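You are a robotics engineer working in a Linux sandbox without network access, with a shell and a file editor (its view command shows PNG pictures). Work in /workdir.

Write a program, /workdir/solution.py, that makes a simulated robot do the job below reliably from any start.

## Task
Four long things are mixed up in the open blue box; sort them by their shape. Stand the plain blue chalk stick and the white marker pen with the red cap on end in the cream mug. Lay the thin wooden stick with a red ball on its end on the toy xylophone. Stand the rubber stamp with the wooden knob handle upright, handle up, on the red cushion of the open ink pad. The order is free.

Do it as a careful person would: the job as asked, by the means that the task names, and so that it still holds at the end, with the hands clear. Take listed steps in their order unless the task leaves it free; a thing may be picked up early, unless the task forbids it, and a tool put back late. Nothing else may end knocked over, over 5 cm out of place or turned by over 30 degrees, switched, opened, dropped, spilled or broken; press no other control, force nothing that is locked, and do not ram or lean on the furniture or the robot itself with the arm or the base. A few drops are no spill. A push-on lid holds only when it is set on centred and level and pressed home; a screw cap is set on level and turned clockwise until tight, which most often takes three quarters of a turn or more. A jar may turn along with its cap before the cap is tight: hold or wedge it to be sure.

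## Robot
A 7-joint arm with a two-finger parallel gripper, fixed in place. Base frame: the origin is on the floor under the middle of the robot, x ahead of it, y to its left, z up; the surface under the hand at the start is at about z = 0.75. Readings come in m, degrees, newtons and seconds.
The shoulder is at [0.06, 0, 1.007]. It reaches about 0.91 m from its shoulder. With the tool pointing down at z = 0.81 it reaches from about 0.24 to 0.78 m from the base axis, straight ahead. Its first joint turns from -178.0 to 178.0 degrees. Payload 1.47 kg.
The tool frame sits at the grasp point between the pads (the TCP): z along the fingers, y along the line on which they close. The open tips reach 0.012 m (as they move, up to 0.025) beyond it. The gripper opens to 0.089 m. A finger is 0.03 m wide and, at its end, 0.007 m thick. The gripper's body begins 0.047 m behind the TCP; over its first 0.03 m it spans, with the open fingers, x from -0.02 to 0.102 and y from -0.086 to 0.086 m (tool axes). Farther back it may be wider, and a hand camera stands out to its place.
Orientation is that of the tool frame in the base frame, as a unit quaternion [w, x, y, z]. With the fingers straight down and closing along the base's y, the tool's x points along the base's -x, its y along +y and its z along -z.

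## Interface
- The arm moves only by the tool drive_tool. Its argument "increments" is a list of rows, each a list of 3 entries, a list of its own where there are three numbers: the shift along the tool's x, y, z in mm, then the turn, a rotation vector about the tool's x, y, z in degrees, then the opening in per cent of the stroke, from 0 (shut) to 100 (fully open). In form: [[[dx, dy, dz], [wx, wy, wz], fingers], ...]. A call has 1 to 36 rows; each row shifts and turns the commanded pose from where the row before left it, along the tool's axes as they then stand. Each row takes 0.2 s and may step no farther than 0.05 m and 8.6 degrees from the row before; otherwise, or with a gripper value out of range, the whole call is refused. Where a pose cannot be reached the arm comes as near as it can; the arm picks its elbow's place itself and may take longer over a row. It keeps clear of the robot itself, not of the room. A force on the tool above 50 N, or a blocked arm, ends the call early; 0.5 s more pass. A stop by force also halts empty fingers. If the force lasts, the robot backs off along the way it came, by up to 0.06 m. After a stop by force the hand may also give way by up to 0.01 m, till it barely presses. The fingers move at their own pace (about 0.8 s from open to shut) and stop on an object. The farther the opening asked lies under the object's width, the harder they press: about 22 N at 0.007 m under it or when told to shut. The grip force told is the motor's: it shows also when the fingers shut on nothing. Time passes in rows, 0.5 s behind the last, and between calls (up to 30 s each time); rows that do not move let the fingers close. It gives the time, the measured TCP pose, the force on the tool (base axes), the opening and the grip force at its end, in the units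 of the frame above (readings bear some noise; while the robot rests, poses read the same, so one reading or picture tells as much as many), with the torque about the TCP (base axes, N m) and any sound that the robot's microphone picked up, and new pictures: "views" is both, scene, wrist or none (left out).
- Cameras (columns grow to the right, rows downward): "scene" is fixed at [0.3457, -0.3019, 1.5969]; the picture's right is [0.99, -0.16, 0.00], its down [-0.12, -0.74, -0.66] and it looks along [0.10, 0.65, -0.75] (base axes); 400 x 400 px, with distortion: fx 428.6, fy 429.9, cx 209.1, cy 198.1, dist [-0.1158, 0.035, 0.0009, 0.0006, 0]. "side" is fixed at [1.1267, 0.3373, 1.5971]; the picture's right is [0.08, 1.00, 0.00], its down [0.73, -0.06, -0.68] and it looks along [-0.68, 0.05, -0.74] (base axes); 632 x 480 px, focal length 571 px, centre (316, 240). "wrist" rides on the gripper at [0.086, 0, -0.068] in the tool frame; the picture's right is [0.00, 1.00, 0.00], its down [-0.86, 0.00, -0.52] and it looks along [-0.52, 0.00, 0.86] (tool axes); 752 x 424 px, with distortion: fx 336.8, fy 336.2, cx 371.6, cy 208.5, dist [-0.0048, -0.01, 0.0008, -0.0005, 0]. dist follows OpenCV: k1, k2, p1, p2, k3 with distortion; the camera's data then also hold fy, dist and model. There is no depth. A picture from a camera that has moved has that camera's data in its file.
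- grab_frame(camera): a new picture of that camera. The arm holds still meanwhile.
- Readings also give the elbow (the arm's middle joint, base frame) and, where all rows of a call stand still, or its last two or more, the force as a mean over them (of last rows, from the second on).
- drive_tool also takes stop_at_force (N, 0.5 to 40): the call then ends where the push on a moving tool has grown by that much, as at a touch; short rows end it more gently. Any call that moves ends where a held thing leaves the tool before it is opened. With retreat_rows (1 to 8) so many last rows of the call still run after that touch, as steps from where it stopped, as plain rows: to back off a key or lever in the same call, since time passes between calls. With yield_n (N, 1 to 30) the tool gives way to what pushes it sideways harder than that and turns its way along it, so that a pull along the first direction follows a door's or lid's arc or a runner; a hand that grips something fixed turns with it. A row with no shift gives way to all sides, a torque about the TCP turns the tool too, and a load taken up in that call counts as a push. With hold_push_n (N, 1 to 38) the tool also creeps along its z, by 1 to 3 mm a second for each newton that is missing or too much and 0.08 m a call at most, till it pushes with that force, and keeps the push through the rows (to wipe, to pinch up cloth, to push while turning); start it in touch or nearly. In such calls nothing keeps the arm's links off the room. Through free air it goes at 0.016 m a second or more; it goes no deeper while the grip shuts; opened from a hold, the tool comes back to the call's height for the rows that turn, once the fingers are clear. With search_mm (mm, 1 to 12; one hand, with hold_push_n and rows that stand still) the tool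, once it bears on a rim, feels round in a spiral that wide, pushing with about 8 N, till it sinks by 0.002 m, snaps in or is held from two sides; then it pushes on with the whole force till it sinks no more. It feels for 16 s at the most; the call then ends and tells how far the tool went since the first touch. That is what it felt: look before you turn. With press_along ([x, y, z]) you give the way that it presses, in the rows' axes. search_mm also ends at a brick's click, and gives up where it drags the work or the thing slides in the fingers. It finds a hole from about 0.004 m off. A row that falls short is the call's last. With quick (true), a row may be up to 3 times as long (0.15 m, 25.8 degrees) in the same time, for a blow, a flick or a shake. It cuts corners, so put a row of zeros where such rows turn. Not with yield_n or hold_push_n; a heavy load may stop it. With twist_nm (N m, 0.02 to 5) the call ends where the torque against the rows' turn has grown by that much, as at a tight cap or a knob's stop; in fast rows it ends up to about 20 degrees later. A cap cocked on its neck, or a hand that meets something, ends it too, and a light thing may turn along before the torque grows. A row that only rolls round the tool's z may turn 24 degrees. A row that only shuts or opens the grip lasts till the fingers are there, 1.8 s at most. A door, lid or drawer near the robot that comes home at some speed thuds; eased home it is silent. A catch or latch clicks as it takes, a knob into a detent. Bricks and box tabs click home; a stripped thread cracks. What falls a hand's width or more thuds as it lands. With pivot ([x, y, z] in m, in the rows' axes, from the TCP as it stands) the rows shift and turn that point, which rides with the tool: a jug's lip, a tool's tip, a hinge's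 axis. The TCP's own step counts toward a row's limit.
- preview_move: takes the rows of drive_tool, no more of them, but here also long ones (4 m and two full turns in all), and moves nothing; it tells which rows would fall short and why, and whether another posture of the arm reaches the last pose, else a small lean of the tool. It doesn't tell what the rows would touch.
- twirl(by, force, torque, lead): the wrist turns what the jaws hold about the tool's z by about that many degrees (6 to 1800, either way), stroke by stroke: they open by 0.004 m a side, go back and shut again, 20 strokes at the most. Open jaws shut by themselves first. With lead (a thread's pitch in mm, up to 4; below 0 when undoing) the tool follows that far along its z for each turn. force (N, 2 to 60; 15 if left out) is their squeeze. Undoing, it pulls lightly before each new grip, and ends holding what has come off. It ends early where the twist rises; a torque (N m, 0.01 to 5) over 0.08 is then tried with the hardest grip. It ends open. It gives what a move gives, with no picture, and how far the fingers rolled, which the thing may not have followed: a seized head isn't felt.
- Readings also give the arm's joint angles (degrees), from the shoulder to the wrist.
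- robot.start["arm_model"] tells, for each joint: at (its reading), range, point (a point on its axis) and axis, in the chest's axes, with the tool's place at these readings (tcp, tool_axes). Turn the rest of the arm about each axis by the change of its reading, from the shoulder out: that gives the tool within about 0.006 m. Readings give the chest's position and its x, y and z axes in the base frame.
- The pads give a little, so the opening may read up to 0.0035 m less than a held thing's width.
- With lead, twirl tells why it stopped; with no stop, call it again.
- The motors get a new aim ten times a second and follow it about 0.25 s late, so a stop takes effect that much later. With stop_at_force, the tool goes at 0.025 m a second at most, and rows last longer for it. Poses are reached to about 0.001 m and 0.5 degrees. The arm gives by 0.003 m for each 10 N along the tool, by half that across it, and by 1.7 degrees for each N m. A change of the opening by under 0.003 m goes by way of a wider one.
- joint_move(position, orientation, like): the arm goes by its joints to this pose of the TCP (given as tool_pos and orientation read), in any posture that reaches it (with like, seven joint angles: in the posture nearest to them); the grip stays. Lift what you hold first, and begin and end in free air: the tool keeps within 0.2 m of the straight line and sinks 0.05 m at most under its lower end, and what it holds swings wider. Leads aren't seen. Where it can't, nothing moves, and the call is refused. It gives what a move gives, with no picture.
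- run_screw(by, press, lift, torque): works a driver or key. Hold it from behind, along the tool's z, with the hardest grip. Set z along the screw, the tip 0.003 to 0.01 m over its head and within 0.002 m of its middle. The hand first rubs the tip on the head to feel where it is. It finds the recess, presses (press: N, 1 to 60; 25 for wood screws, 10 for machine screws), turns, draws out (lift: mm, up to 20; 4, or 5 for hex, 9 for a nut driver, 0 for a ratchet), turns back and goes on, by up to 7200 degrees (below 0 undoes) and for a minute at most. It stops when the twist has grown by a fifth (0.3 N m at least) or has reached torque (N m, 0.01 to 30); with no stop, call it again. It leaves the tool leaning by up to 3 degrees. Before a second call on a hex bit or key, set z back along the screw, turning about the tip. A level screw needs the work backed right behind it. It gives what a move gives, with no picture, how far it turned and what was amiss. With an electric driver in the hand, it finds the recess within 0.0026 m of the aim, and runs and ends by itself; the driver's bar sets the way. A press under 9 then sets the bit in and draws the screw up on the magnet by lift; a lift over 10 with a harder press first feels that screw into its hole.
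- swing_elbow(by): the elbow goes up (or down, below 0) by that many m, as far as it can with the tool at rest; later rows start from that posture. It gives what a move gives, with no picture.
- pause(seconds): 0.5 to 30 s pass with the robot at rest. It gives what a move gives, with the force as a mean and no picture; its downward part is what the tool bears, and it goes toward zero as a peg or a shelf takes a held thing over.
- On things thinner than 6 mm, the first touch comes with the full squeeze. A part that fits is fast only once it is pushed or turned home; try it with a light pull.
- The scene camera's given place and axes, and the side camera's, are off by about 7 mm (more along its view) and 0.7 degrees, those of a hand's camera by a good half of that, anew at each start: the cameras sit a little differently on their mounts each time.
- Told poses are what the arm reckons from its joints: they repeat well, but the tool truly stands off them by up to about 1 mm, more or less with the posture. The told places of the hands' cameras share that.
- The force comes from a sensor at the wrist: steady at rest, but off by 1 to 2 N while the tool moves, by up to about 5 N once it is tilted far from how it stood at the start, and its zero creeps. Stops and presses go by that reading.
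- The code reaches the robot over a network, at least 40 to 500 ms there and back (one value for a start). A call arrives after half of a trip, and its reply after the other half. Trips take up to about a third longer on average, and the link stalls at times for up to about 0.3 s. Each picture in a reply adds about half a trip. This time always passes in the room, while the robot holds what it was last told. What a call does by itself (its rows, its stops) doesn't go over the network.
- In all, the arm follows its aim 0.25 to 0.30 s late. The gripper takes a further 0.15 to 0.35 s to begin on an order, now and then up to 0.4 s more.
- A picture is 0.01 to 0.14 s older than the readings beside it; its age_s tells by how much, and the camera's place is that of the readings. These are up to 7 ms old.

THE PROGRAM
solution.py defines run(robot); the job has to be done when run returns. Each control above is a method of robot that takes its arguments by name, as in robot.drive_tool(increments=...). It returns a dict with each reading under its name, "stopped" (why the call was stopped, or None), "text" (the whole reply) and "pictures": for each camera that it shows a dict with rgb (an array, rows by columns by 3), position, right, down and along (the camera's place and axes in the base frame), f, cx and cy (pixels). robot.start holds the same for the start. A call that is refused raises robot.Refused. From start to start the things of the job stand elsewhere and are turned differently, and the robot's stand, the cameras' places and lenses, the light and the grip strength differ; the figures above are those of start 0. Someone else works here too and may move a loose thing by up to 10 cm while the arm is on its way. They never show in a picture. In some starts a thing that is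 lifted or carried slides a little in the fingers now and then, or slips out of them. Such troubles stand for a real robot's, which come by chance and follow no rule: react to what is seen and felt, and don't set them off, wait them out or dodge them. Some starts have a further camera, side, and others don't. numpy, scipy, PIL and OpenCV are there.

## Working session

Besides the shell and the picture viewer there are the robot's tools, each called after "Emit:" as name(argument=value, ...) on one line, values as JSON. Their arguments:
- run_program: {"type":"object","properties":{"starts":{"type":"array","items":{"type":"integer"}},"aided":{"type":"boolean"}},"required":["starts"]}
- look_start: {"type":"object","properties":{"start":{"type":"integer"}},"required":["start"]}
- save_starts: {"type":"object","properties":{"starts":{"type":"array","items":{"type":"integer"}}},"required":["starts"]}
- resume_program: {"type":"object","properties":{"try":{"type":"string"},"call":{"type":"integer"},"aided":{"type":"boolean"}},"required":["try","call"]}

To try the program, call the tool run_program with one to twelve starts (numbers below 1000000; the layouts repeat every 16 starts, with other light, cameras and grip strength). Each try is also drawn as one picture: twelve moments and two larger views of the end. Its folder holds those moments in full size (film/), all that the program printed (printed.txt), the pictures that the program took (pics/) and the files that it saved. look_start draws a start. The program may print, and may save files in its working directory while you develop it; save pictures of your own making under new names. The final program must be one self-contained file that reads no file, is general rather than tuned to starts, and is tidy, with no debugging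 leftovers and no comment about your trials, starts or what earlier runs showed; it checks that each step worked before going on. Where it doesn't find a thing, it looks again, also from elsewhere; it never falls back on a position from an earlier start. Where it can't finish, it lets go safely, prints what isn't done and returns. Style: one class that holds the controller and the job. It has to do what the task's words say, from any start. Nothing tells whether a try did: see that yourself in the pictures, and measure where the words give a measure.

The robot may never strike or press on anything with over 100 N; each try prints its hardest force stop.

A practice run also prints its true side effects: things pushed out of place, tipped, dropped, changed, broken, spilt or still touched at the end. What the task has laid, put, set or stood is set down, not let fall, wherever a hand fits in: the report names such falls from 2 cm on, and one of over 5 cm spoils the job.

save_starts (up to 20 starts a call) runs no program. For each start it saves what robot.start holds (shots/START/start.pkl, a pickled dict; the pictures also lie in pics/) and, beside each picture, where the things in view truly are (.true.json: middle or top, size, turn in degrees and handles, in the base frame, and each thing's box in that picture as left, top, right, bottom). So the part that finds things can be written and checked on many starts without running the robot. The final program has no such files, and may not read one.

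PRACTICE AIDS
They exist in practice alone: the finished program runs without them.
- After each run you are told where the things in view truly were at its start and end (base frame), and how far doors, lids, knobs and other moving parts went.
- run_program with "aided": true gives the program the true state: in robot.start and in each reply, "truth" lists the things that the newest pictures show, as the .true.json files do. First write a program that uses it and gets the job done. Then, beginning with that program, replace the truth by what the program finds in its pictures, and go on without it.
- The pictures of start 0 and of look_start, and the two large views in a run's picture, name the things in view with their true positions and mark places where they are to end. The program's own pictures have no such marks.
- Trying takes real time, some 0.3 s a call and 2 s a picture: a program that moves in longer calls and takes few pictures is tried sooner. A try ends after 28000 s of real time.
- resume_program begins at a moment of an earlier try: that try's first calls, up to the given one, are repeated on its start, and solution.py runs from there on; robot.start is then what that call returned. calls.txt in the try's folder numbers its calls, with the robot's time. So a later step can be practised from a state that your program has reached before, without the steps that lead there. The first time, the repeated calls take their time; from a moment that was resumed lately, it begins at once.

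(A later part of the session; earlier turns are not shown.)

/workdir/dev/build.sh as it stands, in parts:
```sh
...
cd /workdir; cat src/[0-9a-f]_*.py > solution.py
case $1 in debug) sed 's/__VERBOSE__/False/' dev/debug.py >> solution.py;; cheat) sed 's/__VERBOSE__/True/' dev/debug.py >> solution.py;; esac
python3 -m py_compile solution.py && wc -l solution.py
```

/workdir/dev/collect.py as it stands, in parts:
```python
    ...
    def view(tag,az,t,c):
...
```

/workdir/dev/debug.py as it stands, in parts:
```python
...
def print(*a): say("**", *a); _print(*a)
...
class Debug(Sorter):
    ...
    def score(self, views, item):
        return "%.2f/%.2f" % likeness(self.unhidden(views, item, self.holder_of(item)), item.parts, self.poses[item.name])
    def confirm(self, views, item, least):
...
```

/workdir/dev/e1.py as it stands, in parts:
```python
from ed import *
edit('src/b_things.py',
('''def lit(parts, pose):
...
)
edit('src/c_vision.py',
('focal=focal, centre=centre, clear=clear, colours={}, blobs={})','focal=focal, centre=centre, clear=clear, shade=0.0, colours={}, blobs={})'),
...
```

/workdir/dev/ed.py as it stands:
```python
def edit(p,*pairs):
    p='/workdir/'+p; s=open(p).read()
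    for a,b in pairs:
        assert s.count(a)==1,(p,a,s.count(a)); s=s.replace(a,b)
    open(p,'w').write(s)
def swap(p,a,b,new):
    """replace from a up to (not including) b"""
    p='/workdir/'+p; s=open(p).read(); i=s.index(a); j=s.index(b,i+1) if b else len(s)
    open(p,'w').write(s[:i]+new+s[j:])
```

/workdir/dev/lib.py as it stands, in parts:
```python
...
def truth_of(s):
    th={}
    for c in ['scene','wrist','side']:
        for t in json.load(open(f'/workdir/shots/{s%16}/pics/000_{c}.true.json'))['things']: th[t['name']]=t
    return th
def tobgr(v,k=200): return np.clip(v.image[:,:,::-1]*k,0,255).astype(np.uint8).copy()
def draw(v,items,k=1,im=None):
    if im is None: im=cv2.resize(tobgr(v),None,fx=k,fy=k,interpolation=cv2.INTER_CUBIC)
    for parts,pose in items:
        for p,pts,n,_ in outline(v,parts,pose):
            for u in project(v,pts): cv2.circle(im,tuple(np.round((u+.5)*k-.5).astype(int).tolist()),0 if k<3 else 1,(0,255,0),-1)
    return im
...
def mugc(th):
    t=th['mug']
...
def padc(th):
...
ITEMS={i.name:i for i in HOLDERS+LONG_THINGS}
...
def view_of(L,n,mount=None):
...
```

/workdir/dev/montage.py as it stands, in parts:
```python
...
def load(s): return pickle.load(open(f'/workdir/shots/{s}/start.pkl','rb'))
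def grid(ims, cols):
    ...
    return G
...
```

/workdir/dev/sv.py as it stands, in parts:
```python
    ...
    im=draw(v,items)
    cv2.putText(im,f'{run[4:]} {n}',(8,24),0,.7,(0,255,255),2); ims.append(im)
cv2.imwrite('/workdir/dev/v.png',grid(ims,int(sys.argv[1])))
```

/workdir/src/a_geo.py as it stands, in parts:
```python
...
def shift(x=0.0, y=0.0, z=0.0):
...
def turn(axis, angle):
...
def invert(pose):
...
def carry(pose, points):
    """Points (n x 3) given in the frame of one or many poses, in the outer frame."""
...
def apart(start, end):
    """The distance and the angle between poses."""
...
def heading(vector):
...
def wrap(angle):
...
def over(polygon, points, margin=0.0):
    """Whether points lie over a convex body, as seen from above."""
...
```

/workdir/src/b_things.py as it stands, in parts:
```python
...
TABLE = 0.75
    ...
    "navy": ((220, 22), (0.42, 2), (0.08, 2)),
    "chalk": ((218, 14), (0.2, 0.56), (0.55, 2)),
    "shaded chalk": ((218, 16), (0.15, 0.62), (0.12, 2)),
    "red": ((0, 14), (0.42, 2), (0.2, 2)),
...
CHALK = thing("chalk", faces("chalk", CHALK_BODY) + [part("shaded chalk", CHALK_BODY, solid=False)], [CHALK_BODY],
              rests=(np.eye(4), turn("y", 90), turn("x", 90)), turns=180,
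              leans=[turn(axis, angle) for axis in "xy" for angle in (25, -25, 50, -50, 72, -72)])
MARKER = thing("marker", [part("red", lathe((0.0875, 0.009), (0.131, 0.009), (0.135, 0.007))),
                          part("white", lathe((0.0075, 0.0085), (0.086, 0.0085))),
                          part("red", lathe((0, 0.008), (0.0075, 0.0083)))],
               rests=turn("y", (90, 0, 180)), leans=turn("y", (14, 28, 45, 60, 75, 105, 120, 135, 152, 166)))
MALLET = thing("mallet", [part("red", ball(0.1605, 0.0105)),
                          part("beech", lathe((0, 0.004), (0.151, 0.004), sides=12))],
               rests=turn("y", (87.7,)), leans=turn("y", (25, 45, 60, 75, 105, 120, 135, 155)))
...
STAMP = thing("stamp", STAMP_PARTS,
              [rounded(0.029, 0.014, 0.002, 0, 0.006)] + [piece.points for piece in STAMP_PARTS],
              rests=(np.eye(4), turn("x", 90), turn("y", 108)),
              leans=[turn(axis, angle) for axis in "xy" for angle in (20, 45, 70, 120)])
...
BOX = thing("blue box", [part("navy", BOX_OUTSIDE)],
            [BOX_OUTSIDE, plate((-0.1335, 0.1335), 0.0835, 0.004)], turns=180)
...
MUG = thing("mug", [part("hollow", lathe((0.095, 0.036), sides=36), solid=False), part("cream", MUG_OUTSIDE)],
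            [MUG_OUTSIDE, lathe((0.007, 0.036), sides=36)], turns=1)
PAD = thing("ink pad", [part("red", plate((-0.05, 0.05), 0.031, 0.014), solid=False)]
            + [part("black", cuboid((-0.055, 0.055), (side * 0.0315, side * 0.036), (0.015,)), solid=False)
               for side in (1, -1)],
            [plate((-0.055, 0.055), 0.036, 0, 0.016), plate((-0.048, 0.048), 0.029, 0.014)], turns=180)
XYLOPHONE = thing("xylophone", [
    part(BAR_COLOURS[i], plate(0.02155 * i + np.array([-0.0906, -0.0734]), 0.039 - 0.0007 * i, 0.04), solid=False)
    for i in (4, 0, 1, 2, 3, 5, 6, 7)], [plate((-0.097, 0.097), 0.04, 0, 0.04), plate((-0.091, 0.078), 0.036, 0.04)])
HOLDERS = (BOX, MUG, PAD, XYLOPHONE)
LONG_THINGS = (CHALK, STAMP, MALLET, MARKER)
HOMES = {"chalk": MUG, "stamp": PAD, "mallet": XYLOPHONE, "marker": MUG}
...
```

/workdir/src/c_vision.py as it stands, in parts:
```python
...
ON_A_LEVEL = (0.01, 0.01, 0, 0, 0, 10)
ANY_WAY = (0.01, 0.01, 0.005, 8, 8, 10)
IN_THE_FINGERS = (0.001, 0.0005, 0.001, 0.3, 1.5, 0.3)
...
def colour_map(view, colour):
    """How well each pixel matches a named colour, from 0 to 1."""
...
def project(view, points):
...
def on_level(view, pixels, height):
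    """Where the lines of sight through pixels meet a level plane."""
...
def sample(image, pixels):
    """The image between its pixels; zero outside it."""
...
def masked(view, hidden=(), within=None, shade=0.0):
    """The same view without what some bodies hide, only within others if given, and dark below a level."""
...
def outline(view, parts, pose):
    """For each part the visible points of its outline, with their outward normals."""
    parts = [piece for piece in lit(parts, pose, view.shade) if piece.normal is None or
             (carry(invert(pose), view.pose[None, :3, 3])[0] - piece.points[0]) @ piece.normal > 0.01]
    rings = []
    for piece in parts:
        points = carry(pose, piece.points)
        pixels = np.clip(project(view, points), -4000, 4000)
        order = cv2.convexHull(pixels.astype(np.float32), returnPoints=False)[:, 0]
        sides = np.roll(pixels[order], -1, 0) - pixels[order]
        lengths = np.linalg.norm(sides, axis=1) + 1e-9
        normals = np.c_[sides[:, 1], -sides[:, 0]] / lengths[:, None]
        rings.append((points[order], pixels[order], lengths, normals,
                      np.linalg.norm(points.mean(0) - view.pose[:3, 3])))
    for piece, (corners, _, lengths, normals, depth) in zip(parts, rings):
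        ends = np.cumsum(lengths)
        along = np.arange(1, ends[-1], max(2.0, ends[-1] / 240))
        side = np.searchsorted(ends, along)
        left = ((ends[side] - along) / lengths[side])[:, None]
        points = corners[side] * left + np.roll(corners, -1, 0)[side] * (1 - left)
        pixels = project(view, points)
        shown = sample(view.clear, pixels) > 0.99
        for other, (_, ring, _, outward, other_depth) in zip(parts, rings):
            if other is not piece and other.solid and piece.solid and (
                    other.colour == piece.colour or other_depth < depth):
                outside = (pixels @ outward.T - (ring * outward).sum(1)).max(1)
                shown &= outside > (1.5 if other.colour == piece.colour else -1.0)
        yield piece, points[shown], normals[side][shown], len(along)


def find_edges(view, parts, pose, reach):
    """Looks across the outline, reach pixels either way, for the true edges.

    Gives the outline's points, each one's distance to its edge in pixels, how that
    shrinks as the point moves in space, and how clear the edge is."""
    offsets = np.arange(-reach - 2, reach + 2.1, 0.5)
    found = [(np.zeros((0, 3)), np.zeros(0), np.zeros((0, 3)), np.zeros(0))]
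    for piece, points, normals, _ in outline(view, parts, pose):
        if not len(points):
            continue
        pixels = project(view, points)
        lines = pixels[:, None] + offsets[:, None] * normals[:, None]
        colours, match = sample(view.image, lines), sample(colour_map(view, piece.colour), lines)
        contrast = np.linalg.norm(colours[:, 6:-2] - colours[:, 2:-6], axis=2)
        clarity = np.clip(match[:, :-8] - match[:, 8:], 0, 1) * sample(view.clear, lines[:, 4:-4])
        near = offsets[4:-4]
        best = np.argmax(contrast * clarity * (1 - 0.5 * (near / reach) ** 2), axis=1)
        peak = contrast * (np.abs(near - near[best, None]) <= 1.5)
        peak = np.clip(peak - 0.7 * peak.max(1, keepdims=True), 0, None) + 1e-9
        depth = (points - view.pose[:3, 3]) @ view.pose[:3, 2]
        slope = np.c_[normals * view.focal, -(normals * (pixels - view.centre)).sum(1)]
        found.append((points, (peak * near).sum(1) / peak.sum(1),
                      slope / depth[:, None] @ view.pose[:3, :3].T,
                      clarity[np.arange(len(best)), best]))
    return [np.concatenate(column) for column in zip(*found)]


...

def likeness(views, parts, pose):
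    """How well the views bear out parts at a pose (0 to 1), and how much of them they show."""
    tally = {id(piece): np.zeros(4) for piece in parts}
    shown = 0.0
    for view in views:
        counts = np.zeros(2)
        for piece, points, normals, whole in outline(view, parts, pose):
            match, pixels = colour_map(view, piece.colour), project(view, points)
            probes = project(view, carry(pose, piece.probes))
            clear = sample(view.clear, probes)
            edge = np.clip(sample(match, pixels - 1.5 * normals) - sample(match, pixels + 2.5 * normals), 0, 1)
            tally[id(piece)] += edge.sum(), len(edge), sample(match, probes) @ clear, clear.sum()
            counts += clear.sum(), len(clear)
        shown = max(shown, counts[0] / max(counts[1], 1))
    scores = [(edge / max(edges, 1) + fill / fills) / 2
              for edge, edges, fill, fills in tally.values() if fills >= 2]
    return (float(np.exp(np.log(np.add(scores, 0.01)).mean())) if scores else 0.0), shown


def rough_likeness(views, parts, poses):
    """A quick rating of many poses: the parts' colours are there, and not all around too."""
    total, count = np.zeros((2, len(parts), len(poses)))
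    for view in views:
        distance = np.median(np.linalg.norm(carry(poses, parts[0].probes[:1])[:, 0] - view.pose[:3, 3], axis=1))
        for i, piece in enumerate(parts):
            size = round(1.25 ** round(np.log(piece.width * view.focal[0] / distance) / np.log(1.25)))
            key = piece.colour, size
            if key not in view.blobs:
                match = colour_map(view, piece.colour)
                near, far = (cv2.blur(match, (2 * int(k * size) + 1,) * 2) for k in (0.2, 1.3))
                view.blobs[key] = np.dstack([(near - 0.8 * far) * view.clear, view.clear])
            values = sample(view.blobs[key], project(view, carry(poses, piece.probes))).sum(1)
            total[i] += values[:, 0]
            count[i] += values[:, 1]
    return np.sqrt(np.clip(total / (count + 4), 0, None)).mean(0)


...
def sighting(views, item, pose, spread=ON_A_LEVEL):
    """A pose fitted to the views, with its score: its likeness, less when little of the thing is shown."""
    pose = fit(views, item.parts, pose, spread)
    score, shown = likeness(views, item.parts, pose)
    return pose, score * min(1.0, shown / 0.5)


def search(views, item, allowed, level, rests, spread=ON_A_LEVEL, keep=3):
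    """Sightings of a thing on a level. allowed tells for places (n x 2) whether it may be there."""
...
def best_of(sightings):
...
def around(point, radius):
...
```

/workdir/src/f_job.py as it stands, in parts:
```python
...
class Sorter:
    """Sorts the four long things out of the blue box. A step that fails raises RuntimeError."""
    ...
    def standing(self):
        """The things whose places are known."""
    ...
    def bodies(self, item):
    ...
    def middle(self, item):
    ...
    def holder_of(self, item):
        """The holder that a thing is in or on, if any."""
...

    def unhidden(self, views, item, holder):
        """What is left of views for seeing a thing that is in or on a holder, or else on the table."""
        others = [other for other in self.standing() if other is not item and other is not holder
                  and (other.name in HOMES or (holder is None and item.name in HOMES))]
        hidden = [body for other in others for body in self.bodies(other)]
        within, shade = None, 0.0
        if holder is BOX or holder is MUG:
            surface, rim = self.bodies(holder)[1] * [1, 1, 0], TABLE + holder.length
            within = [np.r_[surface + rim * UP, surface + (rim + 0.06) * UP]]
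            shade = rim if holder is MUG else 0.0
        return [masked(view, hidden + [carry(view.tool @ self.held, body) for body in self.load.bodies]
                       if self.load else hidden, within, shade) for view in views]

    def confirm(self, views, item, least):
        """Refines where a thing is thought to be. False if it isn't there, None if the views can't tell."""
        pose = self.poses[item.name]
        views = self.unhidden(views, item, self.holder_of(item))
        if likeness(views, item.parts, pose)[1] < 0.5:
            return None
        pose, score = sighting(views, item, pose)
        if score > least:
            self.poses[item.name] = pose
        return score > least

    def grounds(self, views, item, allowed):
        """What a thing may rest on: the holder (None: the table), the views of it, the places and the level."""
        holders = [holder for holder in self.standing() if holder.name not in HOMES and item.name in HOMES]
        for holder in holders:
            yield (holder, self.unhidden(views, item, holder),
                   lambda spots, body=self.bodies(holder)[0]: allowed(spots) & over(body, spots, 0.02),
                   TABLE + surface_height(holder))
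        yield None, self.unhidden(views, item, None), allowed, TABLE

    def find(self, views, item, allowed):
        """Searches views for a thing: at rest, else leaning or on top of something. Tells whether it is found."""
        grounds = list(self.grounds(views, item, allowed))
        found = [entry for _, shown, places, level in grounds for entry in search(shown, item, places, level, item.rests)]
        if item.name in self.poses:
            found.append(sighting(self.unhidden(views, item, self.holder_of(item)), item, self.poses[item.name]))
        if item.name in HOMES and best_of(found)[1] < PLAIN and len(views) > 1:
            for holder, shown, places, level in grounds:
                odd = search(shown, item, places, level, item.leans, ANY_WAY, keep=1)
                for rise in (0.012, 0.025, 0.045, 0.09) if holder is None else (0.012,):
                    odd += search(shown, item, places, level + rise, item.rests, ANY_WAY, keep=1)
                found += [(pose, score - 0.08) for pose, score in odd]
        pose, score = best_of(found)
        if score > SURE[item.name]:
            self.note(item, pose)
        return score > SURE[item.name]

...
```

View /workdir/dev/v.png

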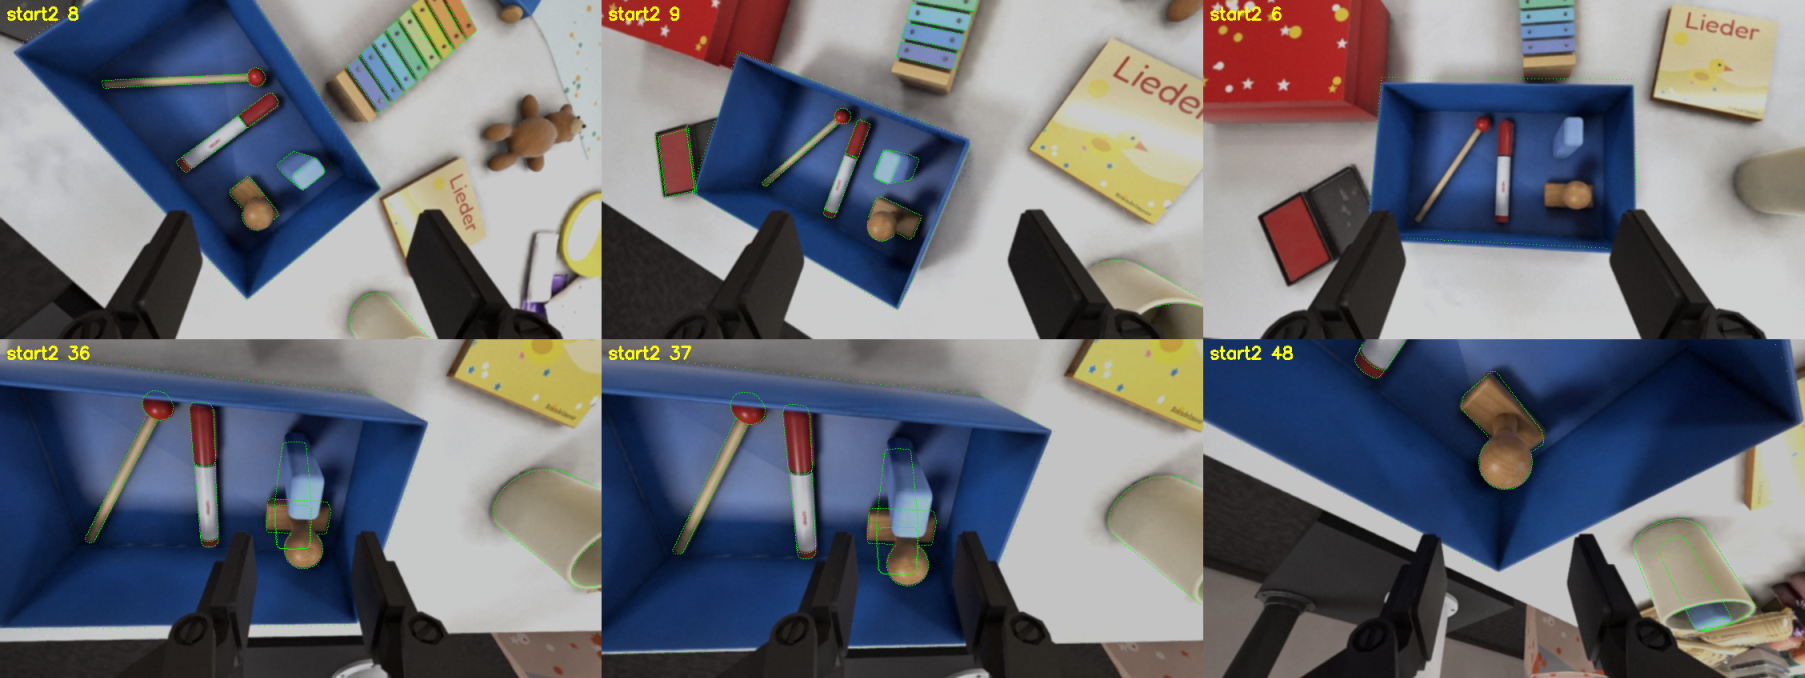

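```bash
cd /workdir; grep -B5 -A3 "TRUTH marker" runs/011_start5/log.txt | cut -c1-130; echo; grep -B4 -A2 -m1 "TRUTH marker" runs/011_start4/log.txt | cut -c1-130; echo; grep -B5 -A7 "left the" runs/011_start4/log.txt | cut -c1-130; grep "hold mallet" runs/011_start[49]/log.txt | cut -c15-130; python3 -c "
import pickle; L=pickle.load(open('runs/011_start4/log.pkl','rb'))['log']
print(L[88]['truth'][:3]); print(L[97]['tool'][:3,3],L[98]['tool'][:3,3])
L=pickle.load(open('runs/011_start5/log.pkl','rb'))['log']; print(L[48]['tool'][:3,3],L[49]['tool'][:3,3])"
```

```text
  confirm mug v[46, 47] True 0.68/0.69 moved 0.3mm 0.9deg err [ 0.2 -0.3]
  confirm chalk v[46, 47] True 0.85/1.00 moved 0.3mm 2.3deg err [ 0.2 -0.6 -0. ] tilt 0
  find mug v[46, 47] True 0.1s 0.68/0.69 [ 0.389 -0.079  0.798] up 1.00 err [ 0.2 -0.3]
take marker call 118 t=234
  confirm marker v[48] True 0.77/0.89 moved 0.7mm 0.1deg err [0.5 1.3 0. ] tilt 0
  TRUTH marker pen moved [ -1. -32.  -1.] between v48 and v49
  confirm marker v[49] False 0.01/0.89 moved 0.0mm 0.0deg err [ 1.5 33.3  1. ] tilt 162
** marker: the marker has moved
  confirm blue box v[50, 51] True 0.66/1.00 moved 0.2mm 0.1deg err [-0.1 -0.9  0.5] tilt 0

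  confirm chalk v[95, 96] True 0.88/1.00 moved 0.3mm 0.1deg err [ 0.5  0.  -0. ] tilt 0
  find mug v[95, 96] True 0.1s 0.72/0.71 [ 0.354 -0.068  0.798] up 1.00 err [0.3 0.1]
take marker call 239 t=479
  confirm marker v[97] True 0.71/0.89 moved 1.3mm 0.2deg err [ 0.8  0.8 -0. ] tilt 0
  TRUTH marker pen moved [ 11. -28.   0.] between v97 and v98
  confirm marker v[98] False 0.01/0.89 moved 0.0mm 0.0deg err [-10.2  28.8  -0. ] tilt 0
** marker: the marker has moved

  confirm chalk v[111, 112] True 0.88/1.00 moved 0.1mm 0.7deg err [ 0.6 -0.  -0. ] tilt 0
  find mug v[111, 112] True 0.1s 0.72/0.73 [ 0.355 -0.068  0.798] up 1.00 err [0.5 0.1]
take marker call 281 t=579
  confirm marker v[113] True 0.78/1.00 moved 0.6mm 0.0deg err [-1.3 -0.9 -0. ] tilt 0
  confirm marker v[114] True 0.72/1.00 moved 0.3mm 0.1deg err [-1.4 -0.7 -0. ] tilt 0
   [call 289 t=600.9] stopped: stopped in row 10: the held thing left the tool; t F=[0.6, 0.1, 0.6] w=0.0 z=0.8739
** marker: the marker has slipped out
  TRUTH marker pen moved [-5.  9.  0.] between v114 and v115
  confirm blue box v[115, 116] True 0.68/1.00 moved 0.5mm 0.1deg err [-0.1 -0.5  0.5] tilt 0
  confirm xylophone v[115, 116] True 0.93/0.69 moved 0.5mm 0.1deg err [-0.2  0.6 -1. ] tilt 0
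  confirm mallet v[115, 116] True 0.87/1.00 moved 0.8mm 0.2deg err [ 0.2 -0.4 -0. ] tilt 0
  find marker v[115, 116] True 0.4s 0.81/1.00 [0.496 0.259 0.763] up 0.00 err [-1.2 -0.3 -0. ] tilt 18
  confirm blue box v[117, 118] True 0.73/0.97 moved 0.7mm 0.0deg err [0.1 0.2 0.5] tilt 0
4/log.txt:  hold mallet v87 moved 0.0mm 0.0deg w=0.0079 err [-1.7 -2.8 -0.1] tilt 2
4/log.txt:  hold mallet v88 moved 0.0mm 0.0deg w=0.0079 err [ 4.   1.8 -2.1] tilt 14
4/log.txt:  hold mallet v89 moved 0.0mm 0.0deg w=0.0079 err [0.3 0.9 0.7] tilt 14
4/log.txt:  hold mallet v90 moved 0.0mm 0.0deg w=0.0079 err [-0.3 -0.  -0.2] tilt 15
9/log.txt:  hold mallet v44 moved 0.0mm 0.0deg w=0.0079 err [-0.8 -0.5  0.3] tilt 0
9/log.txt:  hold mallet v45 moved 0.0mm 0.0deg w=0.0079 err [-1.5  1.4  0. ] tilt 12
9/log.txt:  hold mallet v46 moved 0.0mm 0.0deg w=0.0079 err [-1.7  1.4 -0.5] tilt 12
9/log.txt:  hold mallet v47 moved 0.0mm 0.0deg w=0.0079 err [-1.1  1.  -0.2] tilt 12
[{'name': 'chalk stick', 'centre': [0.352, -0.074, 0.805], 'size': [0.02, 0.031, 0.096], 'yaw': -99.0, 'tilt': 0, 'foot_top_z': [0.757, 0.853]}, {'name': 'mug', 'top': [0.354, -0.068, 0.757], 'size': [0.051, 0.051], 'yaw': 176.0}, {'name': 'rubber stamp', 'centre': [0.348, 0.674, 0.803], 'size': [0.062, 0.032, 0.078], 'yaw': 75.0, 'tilt': 0, 'foot_top_z': [0.764, 0.842], 'handles': [[0.348, 0.674, 0.825]]}]
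[0.4594 0.3016 0.8972] [0.4599 0.301  0.8207]
[0.4091 0.2515 0.8973] [0.4103 0.2514 0.8204]
```

```bash
cd /workdir/dev; export OMP_NUM_THREADS=1; cat >> lib.py <<'E'
TRUE_NAMES = {"chalk": "chalk stick", "stamp": "rubber stamp", "marker": "marker pen", "mallet": "xylophone mallet",
              "blue box": "gift box", "mug": "mug", "ink pad": "ink pad", "xylophone": "toy xylophone"}
def true_poses(L,n,box):
    """true poses of things at plain rest, from the newest truth at or before view n (and after, for holders)"""
    P={BOX.name:box}; e=L['log'][n]
    for it in HOLDERS[1:]+LONG_THINGS:
        t=next((t for t in e['truth'] if t['name']==TRUE_NAMES[it.name]),None)
        if not t or it.name==e['load']: continue
        if it is MUG: P[it.name]=shift(*mugc({'mug':t}),.75)
        elif it is PAD: P[it.name]=shift(*padc({'ink pad':t}),.75)@turn('z',t['yaw'])
        elif it is XYLOPHONE: P[it.name]=shift(*t['centre'][:2],.75)@turn('z',t['yaw']+90)
        else:
            lo,hi=t['foot_top_z']; r=it.rests[0]
            if it is MARKER and hi-lo>.13: r=it.rests[1]
            elif it is MARKER and hi-lo>.03 or it is MALLET and hi-lo>.035 or it in(CHALK,STAMP) and t['tilt']>3: continue
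            z=t['centre'][2]-carry(r,it.middle[None])[0,2]-(.0035 if it is MALLET else 0)
            z=min((.75,.754,.757,.764,.79),key=lambda l:abs(l-z))
            P[it.name]=shift(*t['centre'][:2],z)@turn('z',t['yaw'])@shift(*-carry(r,it.middle[None])[0,:2])@r
    return P
def sorter(P,e=None):
    S=Sorter.__new__(Sorter); S.poses=dict(P); S.load=e and e['load'] and ITEMS[e['load']]; S.held=e and e['held']; return S
def logs(pat):
    for d in sorted(glob.glob(f'/workdir/runs/{pat}/log.pkl')):
        L=pickle.load(open(d,'rb')); s=int(d.split('start')[1].split('/')[0]); th=truth_of(s); c=th['marker pen']['centre']
        if len(L['log'])>12: yield d.split('/')[-2],L,shift(c[0],c[1],.75)@turn('z',th['marker pen']['yaw']-90)
E
cat > t7.py <<'E'
from lib import *
for name,L,box in logs('01[01]_*'):
    top=[];fl=[];mug=[]
    for n in range(min(len(L['log']),50)):
        P=true_poses(L,n,box)
        if 'chalk' not in P or L['log'][n]['load']: continue
        v=view_of(L,n); px=project(v,carry(P['chalk'],np.array([[0,0,.096]])))
        if sample(v.clear,px)[0]>.9: (top if over(carry(box,BOX.bodies[0]),P['chalk'][:3,3]) else mug).append(sample(v.hsv,px)[0])
        px=project(v,carry(box,np.array([[x,y,.004] for x in(.035,.11,-.11) for y in(.05,0,-.05)]))); h=sample(v.hsv,px); h=h[(abs(h[:,0]-220)<15)&(h[:,1]>.3)]
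        fl+=list(h)
    f=lambda a:' '.join(f"{k}[{lo:.2f} {m:.2f} {hi:.2f}]" for k,lo,m,hi in zip('HSV',*np.percentile(a,(2,50,98),axis=0))) if len(a) else ''
    print(name,'top',f(top),'| floor',f(fl))
E
python3 t7.py
```

```text
010_start0 top H[208.16 214.34 216.93] S[0.28 0.33 0.37] V[0.92 1.08 1.11] | floor H[217.70 221.00 229.27] S[0.42 0.65 0.79] V[0.12 0.48 0.79]
010_start1 top H[211.87 213.46 216.91] S[0.33 0.35 0.38] V[0.89 1.05 1.12] | floor H[216.83 220.72 230.46] S[0.45 0.66 0.84] V[0.08 0.47 0.81]
010_start3 top H[212.56 214.52 215.22] S[0.32 0.34 0.38] V[0.91 1.05 1.16] | floor H[216.44 220.22 231.21] S[0.39 0.68 0.80] V[0.10 0.54 0.82]
011_start2 top H[188.56 206.08 217.00] S[0.19 0.28 0.36] V[0.96 1.02 1.09] | floor H[216.50 221.57 231.06] S[0.36 0.62 0.76] V[0.14 0.49 0.87]
011_start4 top H[195.80 215.46 218.36] S[0.21 0.33 0.36] V[0.95 1.02 1.12] | floor H[217.56 221.14 232.16] S[0.37 0.62 0.76] V[0.10 0.52 0.93]
011_start5 top H[216.50 217.25 218.38] S[0.36 0.37 0.38] V[0.94 1.11 1.16] | floor H[218.02 220.94 230.72] S[0.41 0.66 0.85] V[0.10 0.45 0.78]
011_start9 top H[207.26 214.68 216.73] S[0.26 0.33 0.35] V[0.87 1.02 1.09] | floor H[217.04 220.49 230.36] S[0.36 0.61 0.77] V[0.12 0.47 0.83]
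```

```bash
cd /workdir/dev; export OMP_NUM_THREADS=1; python3 - <<'E'
from ed import *
edit('src/b_things.py',('"chalk": ((218, 14), (0.2, 0.56), (0.55, 2)),','"chalk": ((202, 21), (0.1, 0.5), (0.6, 2)),'),
('"shaded chalk": ((218, 16), (0.15, 0.62), (0.12, 2)),','"shaded chalk": ((204, 22), (0.1, 0.62), (0.12, 2)),'))
edit('src/f_job.py',
('''    def unhidden(self, views, item, holder):
        """What is left of views for seeing a thing that is in or on a holder, or else on the table."""
        others = [other for other in self.standing() if other is not item and other is not holder
                  and (other.name in HOMES or (holder is None and item.name in HOMES))]
        hidden = [body for other in others for body in self.bodies(other)]
        within, shade = None, 0.0
''','''    def unhidden(self, view, item, holder, place=None):
        """What is left of a view for seeing a thing in or on a holder (None: on the table), at a place if known."""
        def off(point):
            return np.linalg.norm((point - view.pose[:3, 3])[:2])

        others = [other for other in self.standing() if other is not item and other is not holder
                  and (other.name in HOMES or (holder is None and item.name in HOMES))
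                  and (place is None or off(self.middle(other)) < off(place) + 0.03)]
        hidden = [body for other in others for body in self.bodies(other)]
        if self.load:
            hidden += [carry(view.tool @ self.held, body) for body in self.load.bodies]
        within, shade = None, 0.0
'''),
('''        return [masked(view, hidden + [carry(view.tool @ self.held, body) for body in self.load.bodies]
                       if self.load else hidden, within, shade) for view in views]
''','''        return masked(view, hidden, within, shade)

    def views_of(self, views, item):
        """What is left of views for seeing a thing where it is thought to be."""
        return [self.unhidden(view, item, self.holder_of(item), self.middle(item)) for view in views]
'''),
('views = self.unhidden(views, item, self.holder_of(item))\n','views = self.views_of(views, item)\n'),
('yield (holder, self.unhidden(views, item, holder),','yield (holder, [self.unhidden(view, item, holder) for view in views],'),
('yield None, self.unhidden(views, item, None), allowed','yield None, [self.unhidden(view, item, None) for view in views], allowed'),
('sighting(self.unhidden(views, item, self.holder_of(item)), item,','sighting(self.views_of(views, item), item,'),
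)
edit('dev/debug.py',('self.unhidden(views, item, self.holder_of(item))','self.views_of(views, item)'))
E
cat > t8.py <<'E'
# bench: true scores (pairs and single views) and best far-false scores
from lib import *
import collections
from multiprocessing import Pool
exec(open('/workdir/dev/var.py').read())
def one(arg):
    name,L,box=arg; R=[]; log=L['log']; K={}
    pairs=[n for n in range(8,len(log)-1) if log[n+1]['call']-log[n]['call']<=3 and not log[n]['load'] and log[n]['width']>.085 and log[n+1]['width']>.085]
    for n in range(8,len(log)):
        P=true_poses(L,n,box); e=log[n]
        if n in pairs and n-1 not in K: views=[view_of(L,n),view_of(L,n+1)]; K[n]=1; kind='pair'; P={**true_poses(L,n+1,box),**P}
        elif e['width']<.085 and n-1 not in K: views=[view_of(L,n)]; kind='load' if e['load'] else 'near'
        else: continue
        S=sorter(P,e); aim=on_level(views[0],views[0].centre[None],.78)[0]
        if e['load']: aim=e['tool'][:3,3]
        for it in S.standing():
            if np.linalg.norm((S.middle(it)-aim)[:2])>.13 or (it.name in HOMES and kind=='load'): continue
            if it.name in HOMES and S.holder_of(it) is MUG and MUG.name not in P: continue
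            V=S.views_of(views,it)
            if likeness(V,it.parts,P[it.name])[1]<.5: continue
            pose,sc=sighting(V,it,shift(.001,-.001)@P[it.name]); d=apart(pose@shift(*it.middle),P[it.name]@shift(*it.middle))
            R.append((it.name,kind,'true',sc,f'{name}:{n}',d[0]*1e3,0 if it is MUG else wrap(heading(pose[:3,:3]@invert(P[it.name])[:3,0]))))
            off=[sighting(V,it,shift(*o)@P[it.name]) for o in((.022,.01),(-.01,.022),(0,-.03))]
            off=[s for p,s in off if apart(p,P[it.name])[0]>.008]
            if off: R.append((it.name,kind,'off',max(off),f'{name}:{n}',0,0))
        if kind=='pair' and FALSE and len(K)%FALSE==0:
            for it in HOLDERS[1:]+LONG_THINGS:
                if it.name in HOMES: 
                    F=[]
                    for h,V,pl,lv in S.grounds(views,it,around(aim,.3)):
                        F+=[(p,s,'plain') for p,s in search(V,it,pl,lv,it.rests)]
                        o=search(V,it,pl,lv,it.leans,ANY_WAY,keep=1)
                        for r in (0.012,0.025,0.045,0.09) if h is None else (0.012,): o+=search(V,it,pl,lv+r,it.rests,ANY_WAY,keep=1)
                        F+=[(p,s,'odd') for p,s in o]
                else: F=[(p,s,'plain') for p,s in search([S.unhidden(v,it,None) for v in views],it,around(aim,.3),TABLE,it.rests)]
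                mid=lambda p:carry(p,it.middle[None])[0]
                for k in('plain','odd'):
                    far=[s for p,s,kk in F if kk==k and (it.name not in P or np.linalg.norm(mid(p)-S.middle(it))>.09)]
                    R.append((it.name,'far',k,max(far,default=0),f'{name}:{n}',0,0))
                    near=[s for p,s,kk in F if kk==k and it.name in P and .008<np.linalg.norm(mid(p)-S.middle(it))<=.09]
                    if near: R.append((it.name,'miss',k,max(near),f'{name}:{n}',0,0))
    return R
if __name__=='__main__':
    R=sum(Pool(2).map(one,list(logs(sys.argv[1])),1),[]); G=collections.defaultdict(list)
    for r in R: G[r[:3]].append(r[3:])
    for it in ITEMS:
        print(it)
        for k in sorted(k for k in G if k[0]==it and k[2]=='true'):
            g=sorted(G[k]); a=np.array([(x[0],x[2],abs(x[3])) for x in g]); o=sorted(G[k[0],k[1],'off']) or [(0,'')]
            print(f"   {k[1]} n={len(g)} true {a[0,0]:.2f}({g[0][1][4:]}) {np.percentile(a[:,0],10):.2f} {np.median(a[:,0]):.2f} err {np.median(a[:,1]):.1f}/{a[:,1].max():.1f}mm {np.median(a[:,2]):.1f}/{a[:,2].max():.1f}deg off {np.median([x[0] for x in o]):.2f} {o[-1][0]:.2f}")
        s=' '.join(f"{k[1]}-{k[2]} {max(G[k])[0]:.2f}({max(G[k])[1][4:]})" for k in sorted(G) if k[0]==it and k[1] in('far','miss') and max(G[k])[0]>0)
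        if s: print('   ',s)
E
echo "FALSE=3" > var.py; time python3 t8.py '01[01]_*'
```

```text
blue box
   load n=38 true 0.44(start9:14) 0.56 0.81 err 1.1/5.9mm 0.1/1.7deg off 0.62 0.81
   near n=57 true 0.39(start9:13) 0.49 0.65 err 1.4/3.2mm 0.1/0.8deg off 0.61 0.81
   pair n=66 true 0.64(start2:28) 0.66 0.73 err 0.8/2.4mm 0.1/0.3deg off 0.68 0.79
mug
   load n=14 true 0.42(start1:14) 0.55 0.70 err 0.7/1.3mm 0.0/0.0deg off 0.38 0.47
   pair n=55 true 0.53(start1:70) 0.55 0.67 err 0.4/2.0mm 0.0/0.0deg off 0.33 0.49
    far-plain 0.48(start9:62) miss-plain 0.38(start1:18)
ink pad
   load n=14 true 0.44(start2:65) 0.50 0.63 err 1.0/2.4mm 0.4/0.6deg off 0.41 0.58
   pair n=27 true 0.56(start9:74) 0.61 0.71 err 0.9/2.7mm 0.2/0.6deg off 0.48 0.53
    far-plain 0.33(start2:82) miss-plain 0.58(start0:24)
xylophone
   load n=7 true 0.63(start9:47) 0.79 0.96 err 1.4/2.4mm 0.1/0.3deg off 0.18 0.49
   pair n=19 true 0.96(start9:48) 0.97 0.98 err 0.7/2.3mm 0.2/0.3deg off 0.59 0.75
    miss-plain 0.86(start1:30)
chalk
   near n=19 true 0.65(start4:24) 0.66 0.73 err 1.2/1.8mm 0.8/1.7deg off 0.31 0.43
   pair n=64 true 0.67(start9:8) 0.73 0.88 err 0.5/1.9mm 0.4/1.4deg off 0.37 0.59
    far-odd 0.94(start0:18) far-plain 0.61(start0:54) miss-odd 0.86(start1:18) miss-plain 0.52(start2:12)
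stamp
   near n=48 true 0.36(start3:11) 0.49 0.64 err 1.0/1.9mm 4.8/9.2deg off 0.26 0.45
   pair n=45 true 0.69(start5:8) 0.72 0.73 err 0.6/1.9mm 0.6/3.1deg off 0.41 0.54
    far-odd 0.73(start2:24) far-plain 0.71(start9:62) miss-odd 0.79(start4:81) miss-plain 0.86(start9:38)
mallet
   near n=16 true 0.79(start4:23) 0.80 0.85 err 0.7/5.1mm 0.1/0.4deg off 0.01 0.76
   pair n=25 true 0.85(start3:40) 0.88 0.91 err 0.8/1.7mm 0.1/0.5deg off 0.09 0.47
    far-odd 0.86(start5:50) far-plain 0.55(start2:12) miss-odd 0.99(start5:50) miss-plain 1.01(start1:42)
marker
   near n=87 true 0.37(start1:47) 0.48 0.72 err 1.3/3.8mm 0.2/1.6deg off 0.09 0.67
   pair n=83 true 0.75(start3:40) 0.80 0.83 err 1.5/2.8mm 0.2/1.1deg off 0.16 0.60
    far-odd 0.63(start9:50) far-plain 0.55(start2:82) miss-odd 0.83(start4:133) miss-plain 0.61(start2:70)
real	3m0.249s
user	5m35.213s
sys	0m5.412s
```

```bash
cd /workdir/dev; export OMP_NUM_THREADS=1; cat > t9.py <<'E'
from lib import *
it=ITEMS[sys.argv[1]]; ims=[]
for arg in sys.argv[2:]:
    run,ns=arg.split(':'); _,L,box=next(logs(run))
    for n in map(int,ns.split(',')):
        v=view_of(L,n); P=true_poses(L,n,box); pose=P[it.name] if it.name in P else v.e['tool']@v.e['held']
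        px=project(v,carry(pose,it.points)); c=(px.min(0)+px.max(0))/2; h=np.ptp(px,axis=0).max()/2+12; k=190/h
        M=np.array([[k,0,190-k*c[0]],[0,k,190-k*c[1]]]); im=cv2.warpAffine(tobgr(v,230),M,(380,380),flags=cv2.INTER_CUBIC)
        for p,pts,nn,_ in outline(v,it.parts,pose):
            for u in project(v,pts): cv2.circle(im,tuple(np.round(M@[*u,1]).astype(int).tolist()),0,(0,255,0),-1)
        cv2.putText(im,f'{run[4:]} {n}',(4,16),0,.5,(0,255,255),1); ims.append(im)
cv2.imwrite('v.png',grid(ims,4))
E
python3 t9.py stamp 011_start2:48,49,44,6,66 011_start9:24,36 010_start3:22
```

```text
(no output)
```

View /workdir/dev/v.png

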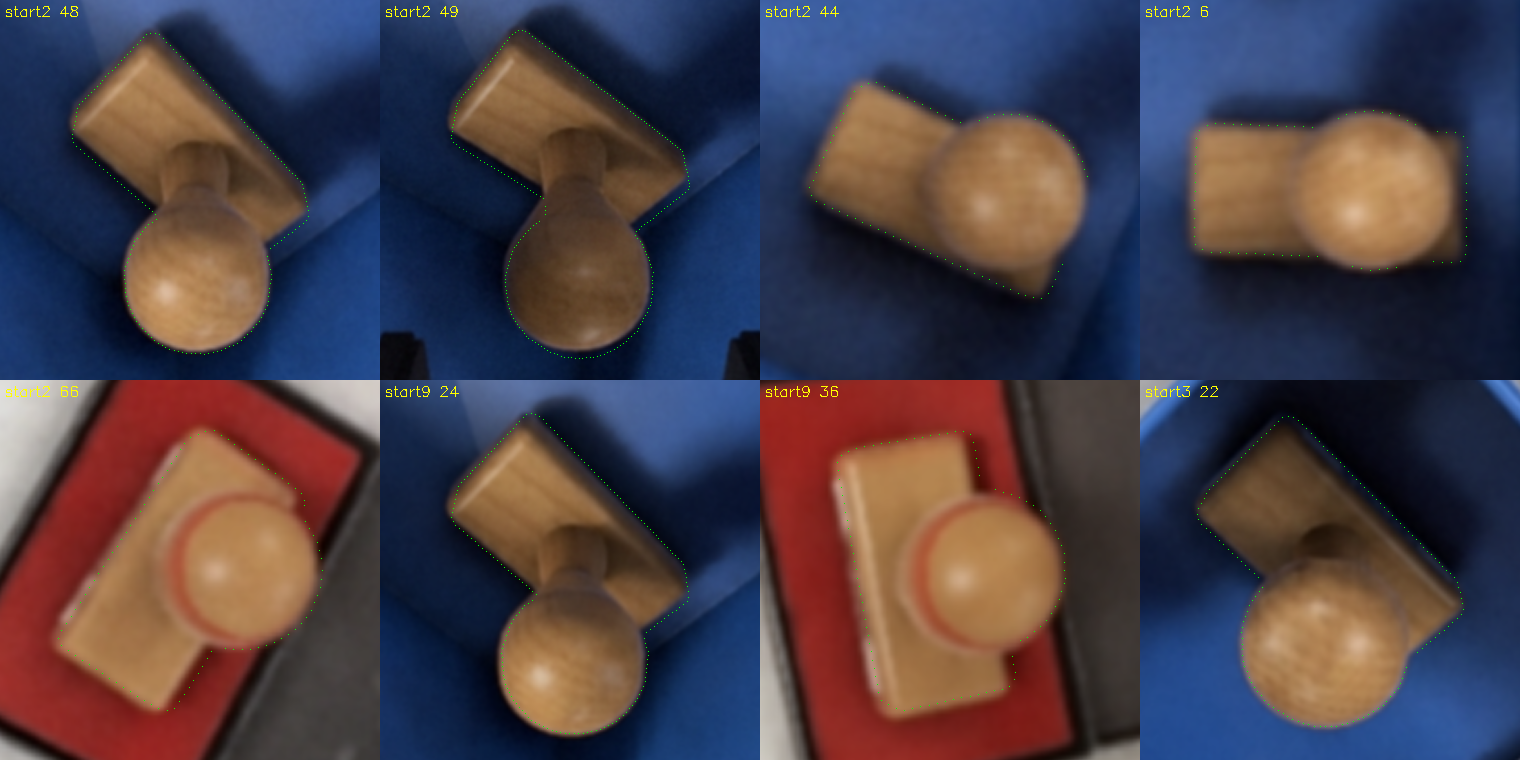

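```bash
cd /workdir/dev; export OMP_NUM_THREADS=1; python3 - <<'E'
from ed import *
swap('src/c_vision.py','def likeness(','def rough_likeness(','''def sharpness(view, pixels, normals):
    """How plainly an edge runs through each pixel, square to its normal (0 to 1)."""
    steps = 1.5 * np.stack([normals, normals[:, ::-1] * [1, -1]])
    one, other = sample(view.image, pixels + steps), sample(view.image, pixels - steps)
    across, along = np.linalg.norm(one - other, axis=2) / (np.linalg.norm(one + other, axis=2) + 0.2)
    return np.clip((across - along - 0.005) / 0.035, 0, 1)


def likeness(views, parts, pose):
    """How well the views bear out parts at a pose (0 to 1), and how much of them the best view shows."""
    tally = {id(piece): np.zeros(4) for piece in parts}
    shown = 0.0
    for view in views:
        counts = np.zeros(2)
        for piece, points, normals in outline(view, parts, pose):
            match, pixels = colour_map(view, piece.colour), project(view, points)
            probes = project(view, carry(pose, piece.probes))
            clear = sample(view.clear, probes)
            inside = np.maximum(sample(match, pixels - 2 * normals), sample(match, pixels - 4 * normals))
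            edge = sharpness(view, pixels, normals) * inside * (1 - 0.5 * sample(match, pixels + 3 * normals))
            tally[id(piece)] += edge.sum(), len(edge), sample(match, probes) @ clear, clear.sum()
            counts += clear.sum(), len(clear)
        shown = max(shown, counts[0] / max(counts[1], 1))
    scores = [np.sqrt(fill / fills) * (0.1 + 0.9 * (edge + 2) / (edges + 4))
              for edge, edges, fill, fills in tally.values() if fills >= 2]
    return (float(np.exp(np.log(np.add(scores, 0.01)).mean())) if scores else 0.0), shown


''')
edit('src/c_vision.py',('yield piece, points[shown], normals[side][shown], len(along)','yield piece, points[shown], normals[side][shown]'),
('for piece, points, normals, _ in outline','for piece, points, normals in outline'),
('return pose, score * min(1.0, shown / 0.5)','return pose, score * np.sqrt(min(1.0, shown / 0.8))'),
('''ANY_WAY = ''','''WITHOUT_TURNING = (0.01, 0.01, 0, 0, 0, 0.2)
ANY_WAY = '''))
edit('dev/lib.py',('for p,pts,n,_ in outline','for p,pts,n in outline'))
edit('dev/t9.py',('for p,pts,nn,_ in outline','for p,pts,nn in outline'))
swap('dev/t8.py',"        if kind=='pair' and FALSE","    return R",'''        if kind=='pair' and FALSE and len(K)%FALSE==0:
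            for it in HOLDERS[1:]+LONG_THINGS:
                if not any(t['name']==TRUE_NAMES[it.name] for t in e['truth']+log[n+1]['truth']) or it.name in P:
                    Q={k:p for k,p in {**e['poses'],**P}.items() if k!=it.name}; S2=sorter(Q); mid=lambda p:carry(p,it.middle[None])[0]
                    ref=P.get(it.name,e['poses'].get(it.name))
                    there=it.name in P and np.linalg.norm((mid(P[it.name])-aim)[:2])<.13
                    if there:
                        pose,sc=S2.best_sighting(views,it,around(aim,.3)); d=np.linalg.norm(mid(pose)-mid(ref)) if pose is not None else 9
                        R.append((it.name,'find','right' if d<.005 else 'wrong',sc,f'{name}:{n}',d*1e3,0))
                    V=[masked(v,[carry(ref,b) for b in it.bodies]) for v in views] if ref is not None else views
                    pose,sc=S2.best_sighting(V,it,around(aim,.3)); R.append((it.name,'far','any',sc,f'{name}:{n}',0,0))
''')
edit('dev/t8.py',("k[1] in('far','miss') and","k[1] in('far','find') and"),('''{k[1]}-{k[2]} {max(G[k])[0]:.2f}({max(G[k])[1][4:]})"''','''{k[1]}-{k[2]} n={len(G[k])} "+' '.join(f"{x[0]:.2f}({x[1][9:]}{f' {x[2]:.0f}mm' if k[2]=='wrong' else ''})" for x in sorted(G[k],reverse=k[2]!='right')[:3])'''),
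("if kind=='pair' and FALSE and","if kind=='pair' and FALSE and"),("sighting(V,it,shift(.001,-.001)@P[it.name])","sighting(V,it,shift(.001,-.001)@P[it.name],ON_A_LEVEL if kind=='pair' else WITHOUT_TURNING)"),
("sighting(V,it,shift(*o)@P[it.name])","sighting(V,it,shift(*o)@P[it.name],ON_A_LEVEL if kind=='pair' else WITHOUT_TURNING)"))
edit('src/f_job.py',
('''    def find(self, views, item, allowed):
        """Searches views for a thing: at rest, else leaning or on top of something. Tells whether it is found."""''',
'''    def best_sighting(self, views, item, allowed):
        """Searches views for a thing: at rest, else leaning or on top of something."""'''),
('''        pose, score = best_of(found)
''','''        return best_of(found)

    def find(self, views, item, allowed):
        """Notes where views show a thing; tells whether they do."""
        pose, score = self.best_sighting(views, item, allowed)
'''))
E
echo "FALSE=4" > var.py; time python3 t8.py '01[01]_*'
```

```text
blue box
   load n=38 true 0.40(start5:14) 0.47 0.78 err 1.1/5.9mm 0.0/0.1deg off 0.44 0.85
   near n=57 true 0.11(start4:104) 0.36 0.55 err 1.3/3.2mm 0.0/0.2deg off 0.39 0.76
   pair n=66 true 0.81(start2:50) 0.85 0.93 err 0.8/2.4mm 0.1/0.3deg off 0.65 0.72
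mug
   load n=14 true 0.30(start1:14) 0.39 0.53 err 0.7/1.3mm 0.0/0.0deg off 0.18 0.23
   pair n=55 true 0.36(start3:76) 0.44 0.52 err 0.4/2.0mm 0.0/0.0deg off 0.19 0.26
    far-any n=40 0.32(5:20) 0.28(2:56) 0.24(9:78) find-right n=14 0.40(3:74) 0.41(1:70) 0.44(3:54)
ink pad
   load n=14 true 0.46(start2:65) 0.53 0.59 err 1.0/2.4mm 0.0/0.1deg off 0.35 0.43
   pair n=27 true 0.59(start9:36) 0.66 0.75 err 0.9/2.7mm 0.2/0.6deg off 0.43 0.50
    far-any n=40 0.24(5:70) 0.16(5:50) 0.16(5:78) find-right n=5 0.60(9:36) 0.67(2:104) 0.73(1:20) find-wrong n=1 0.49(3:20 25mm)
xylophone
   load n=7 true 0.49(start9:47) 0.62 0.74 err 1.5/2.4mm 0.1/0.1deg off 0.07 0.38
   pair n=19 true 0.90(start9:48) 0.91 0.94 err 0.7/2.3mm 0.2/0.3deg off 0.46 0.64
    far-any n=40 0.02(4:15) 0.00(9:78) 0.00(9:70) find-right n=4 0.93(1:40) 0.95(0:54) 0.96(2:70)
chalk
   near n=19 true 0.62(start4:18) 0.62 0.69 err 1.2/1.8mm 0.0/0.0deg off 0.15 0.25
   pair n=64 true 0.66(start5:72) 0.72 0.85 err 0.5/1.9mm 0.4/1.4deg off 0.23 0.40
    far-any n=40 0.72(9:50) 0.56(5:50) 0.54(4:65) find-right n=17 0.74(5:78) 0.78(5:70) 0.78(4:27)
stamp
   near n=48 true 0.28(start3:11) 0.46 0.73 err 1.1/2.6mm 0.0/0.0deg off 0.20 0.34
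   pair n=45 true 0.77(start9:36) 0.79 0.80 err 0.6/1.9mm 0.6/3.1deg off 0.31 0.43
    far-any n=40 0.63(5:78) 0.62(5:70) 0.61(2:30) find-right n=12 0.77(9:36) 0.77(2:104) 0.79(4:27)
mallet
   near n=16 true 0.64(start4:23) 0.83 0.92 err 0.7/1.4mm 0.0/0.2deg off 0.01 0.60
   pair n=25 true 0.88(start2:18) 0.92 0.95 err 0.8/1.7mm 0.1/0.5deg off 0.09 0.36
    far-any n=40 0.65(5:20) 0.65(2:44) 0.57(2:56) find-right n=7 0.92(2:30) 0.95(3:40) 0.96(2:22)
marker
   near n=87 true 0.19(start2:72) 0.43 0.70 err 1.3/3.8mm 0.0/0.2deg off 0.06 0.48
   pair n=83 true 0.75(start1:68) 0.82 0.86 err 1.5/2.8mm 0.2/1.1deg off 0.14 0.43
    far-any n=40 0.41(9:50) 0.37(3:74) 0.36(2:90) find-right n=23 0.80(3:40) 0.81(3:74) 0.81(1:70)
real	3m37.089s
user	4m55.557s
sys	0m7.113s
```

```bash
cd /workdir/dev; export OMP_NUM_THREADS=1; python3 t9.py mug 010_start3:76,9 010_start1:70,14 && cp v.png v1.png; cat > t10.py <<'E'
from lib import *
ims=[]
for arg in sys.argv[1:]:
    it,run,n=arg.split(':'); it=ITEMS[it]; n=int(n); _,L,box=next(logs(run)); log=L['log']; e=log[n]
    views=[view_of(L,n),view_of(L,n+1)]; P={**true_poses(L,n+1,box),**true_poses(L,n,box)}; aim=on_level(views[0],views[0].centre[None],.78)[0]
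    Q={k:p for k,p in {**e['poses'],**P}.items() if k!=it.name}; ref=P.get(it.name,e['poses'].get(it.name))
    V=[masked(v,[carry(ref,b) for b in it.bodies]) for v in views]
    pose,sc=sorter(Q).best_sighting(V,it,around(aim,.3)); print(it.name,round(sc,2),carry(pose,it.middle[None])[0],pose[2,:3])
    for v in V:
        px=project(v,carry(pose,it.points)); c=(px.min(0)+px.max(0))/2; h=np.ptp(px,axis=0).max()/2+25; k=95/h
        M=np.array([[k,0,95-k*c[0]],[0,k,95-k*c[1]]]); im=cv2.warpAffine(tobgr(v,230),M,(190,190),flags=cv2.INTER_CUBIC)
        for p,pts,nn in outline(v,it.parts,pose):
            for u in project(v,pts): cv2.circle(im,tuple(np.round(M@[*u,1]).astype(int).tolist()),0,(0,255,0),-1)
        ims.append(im)
im=grid(ims,8); a=cv2.imread('v1.png'); cv2.imwrite('v.png',np.vstack([a,im]) if a.shape[1]==im.shape[1] else im)
E
python3 t10.py chalk:011_start9:50 chalk:011_start5:50 chalk:011_start4:65 stamp:011_start5:78 stamp:011_start2:30 mallet:011_start5:20 mallet:011_start2:44 mallet:011_start2:56
```

```text
chalk 0.72 [0.7285 0.2508 0.8268] [ 0.7891 -0.0379  0.6131]
chalk 0.56 [0.6337 0.2146 0.8267] [ 0.7365 -0.158   0.6577]
chalk 0.54 [0.6482 0.2053 0.7981] [ 0.0334 -0.4739  0.88  ]
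stamp 0.63 [ 0.1784 -0.169   0.789 ] [ 0. -0.  1.]
stamp 0.61 [0.5841 0.2009 0.7973] [-0.1057  0.3316  0.9375]
mallet 0.65 [ 0.4285 -0.1244  0.8047] [-0.8777 -0.0021 -0.4792]
mallet 0.65 [ 0.4918 -0.1264  0.8044] [-0.882   0.0001 -0.4713]
mallet 0.57 [ 0.4918 -0.1276  0.8047] [-0.866   0.0003 -0.5   ]
```

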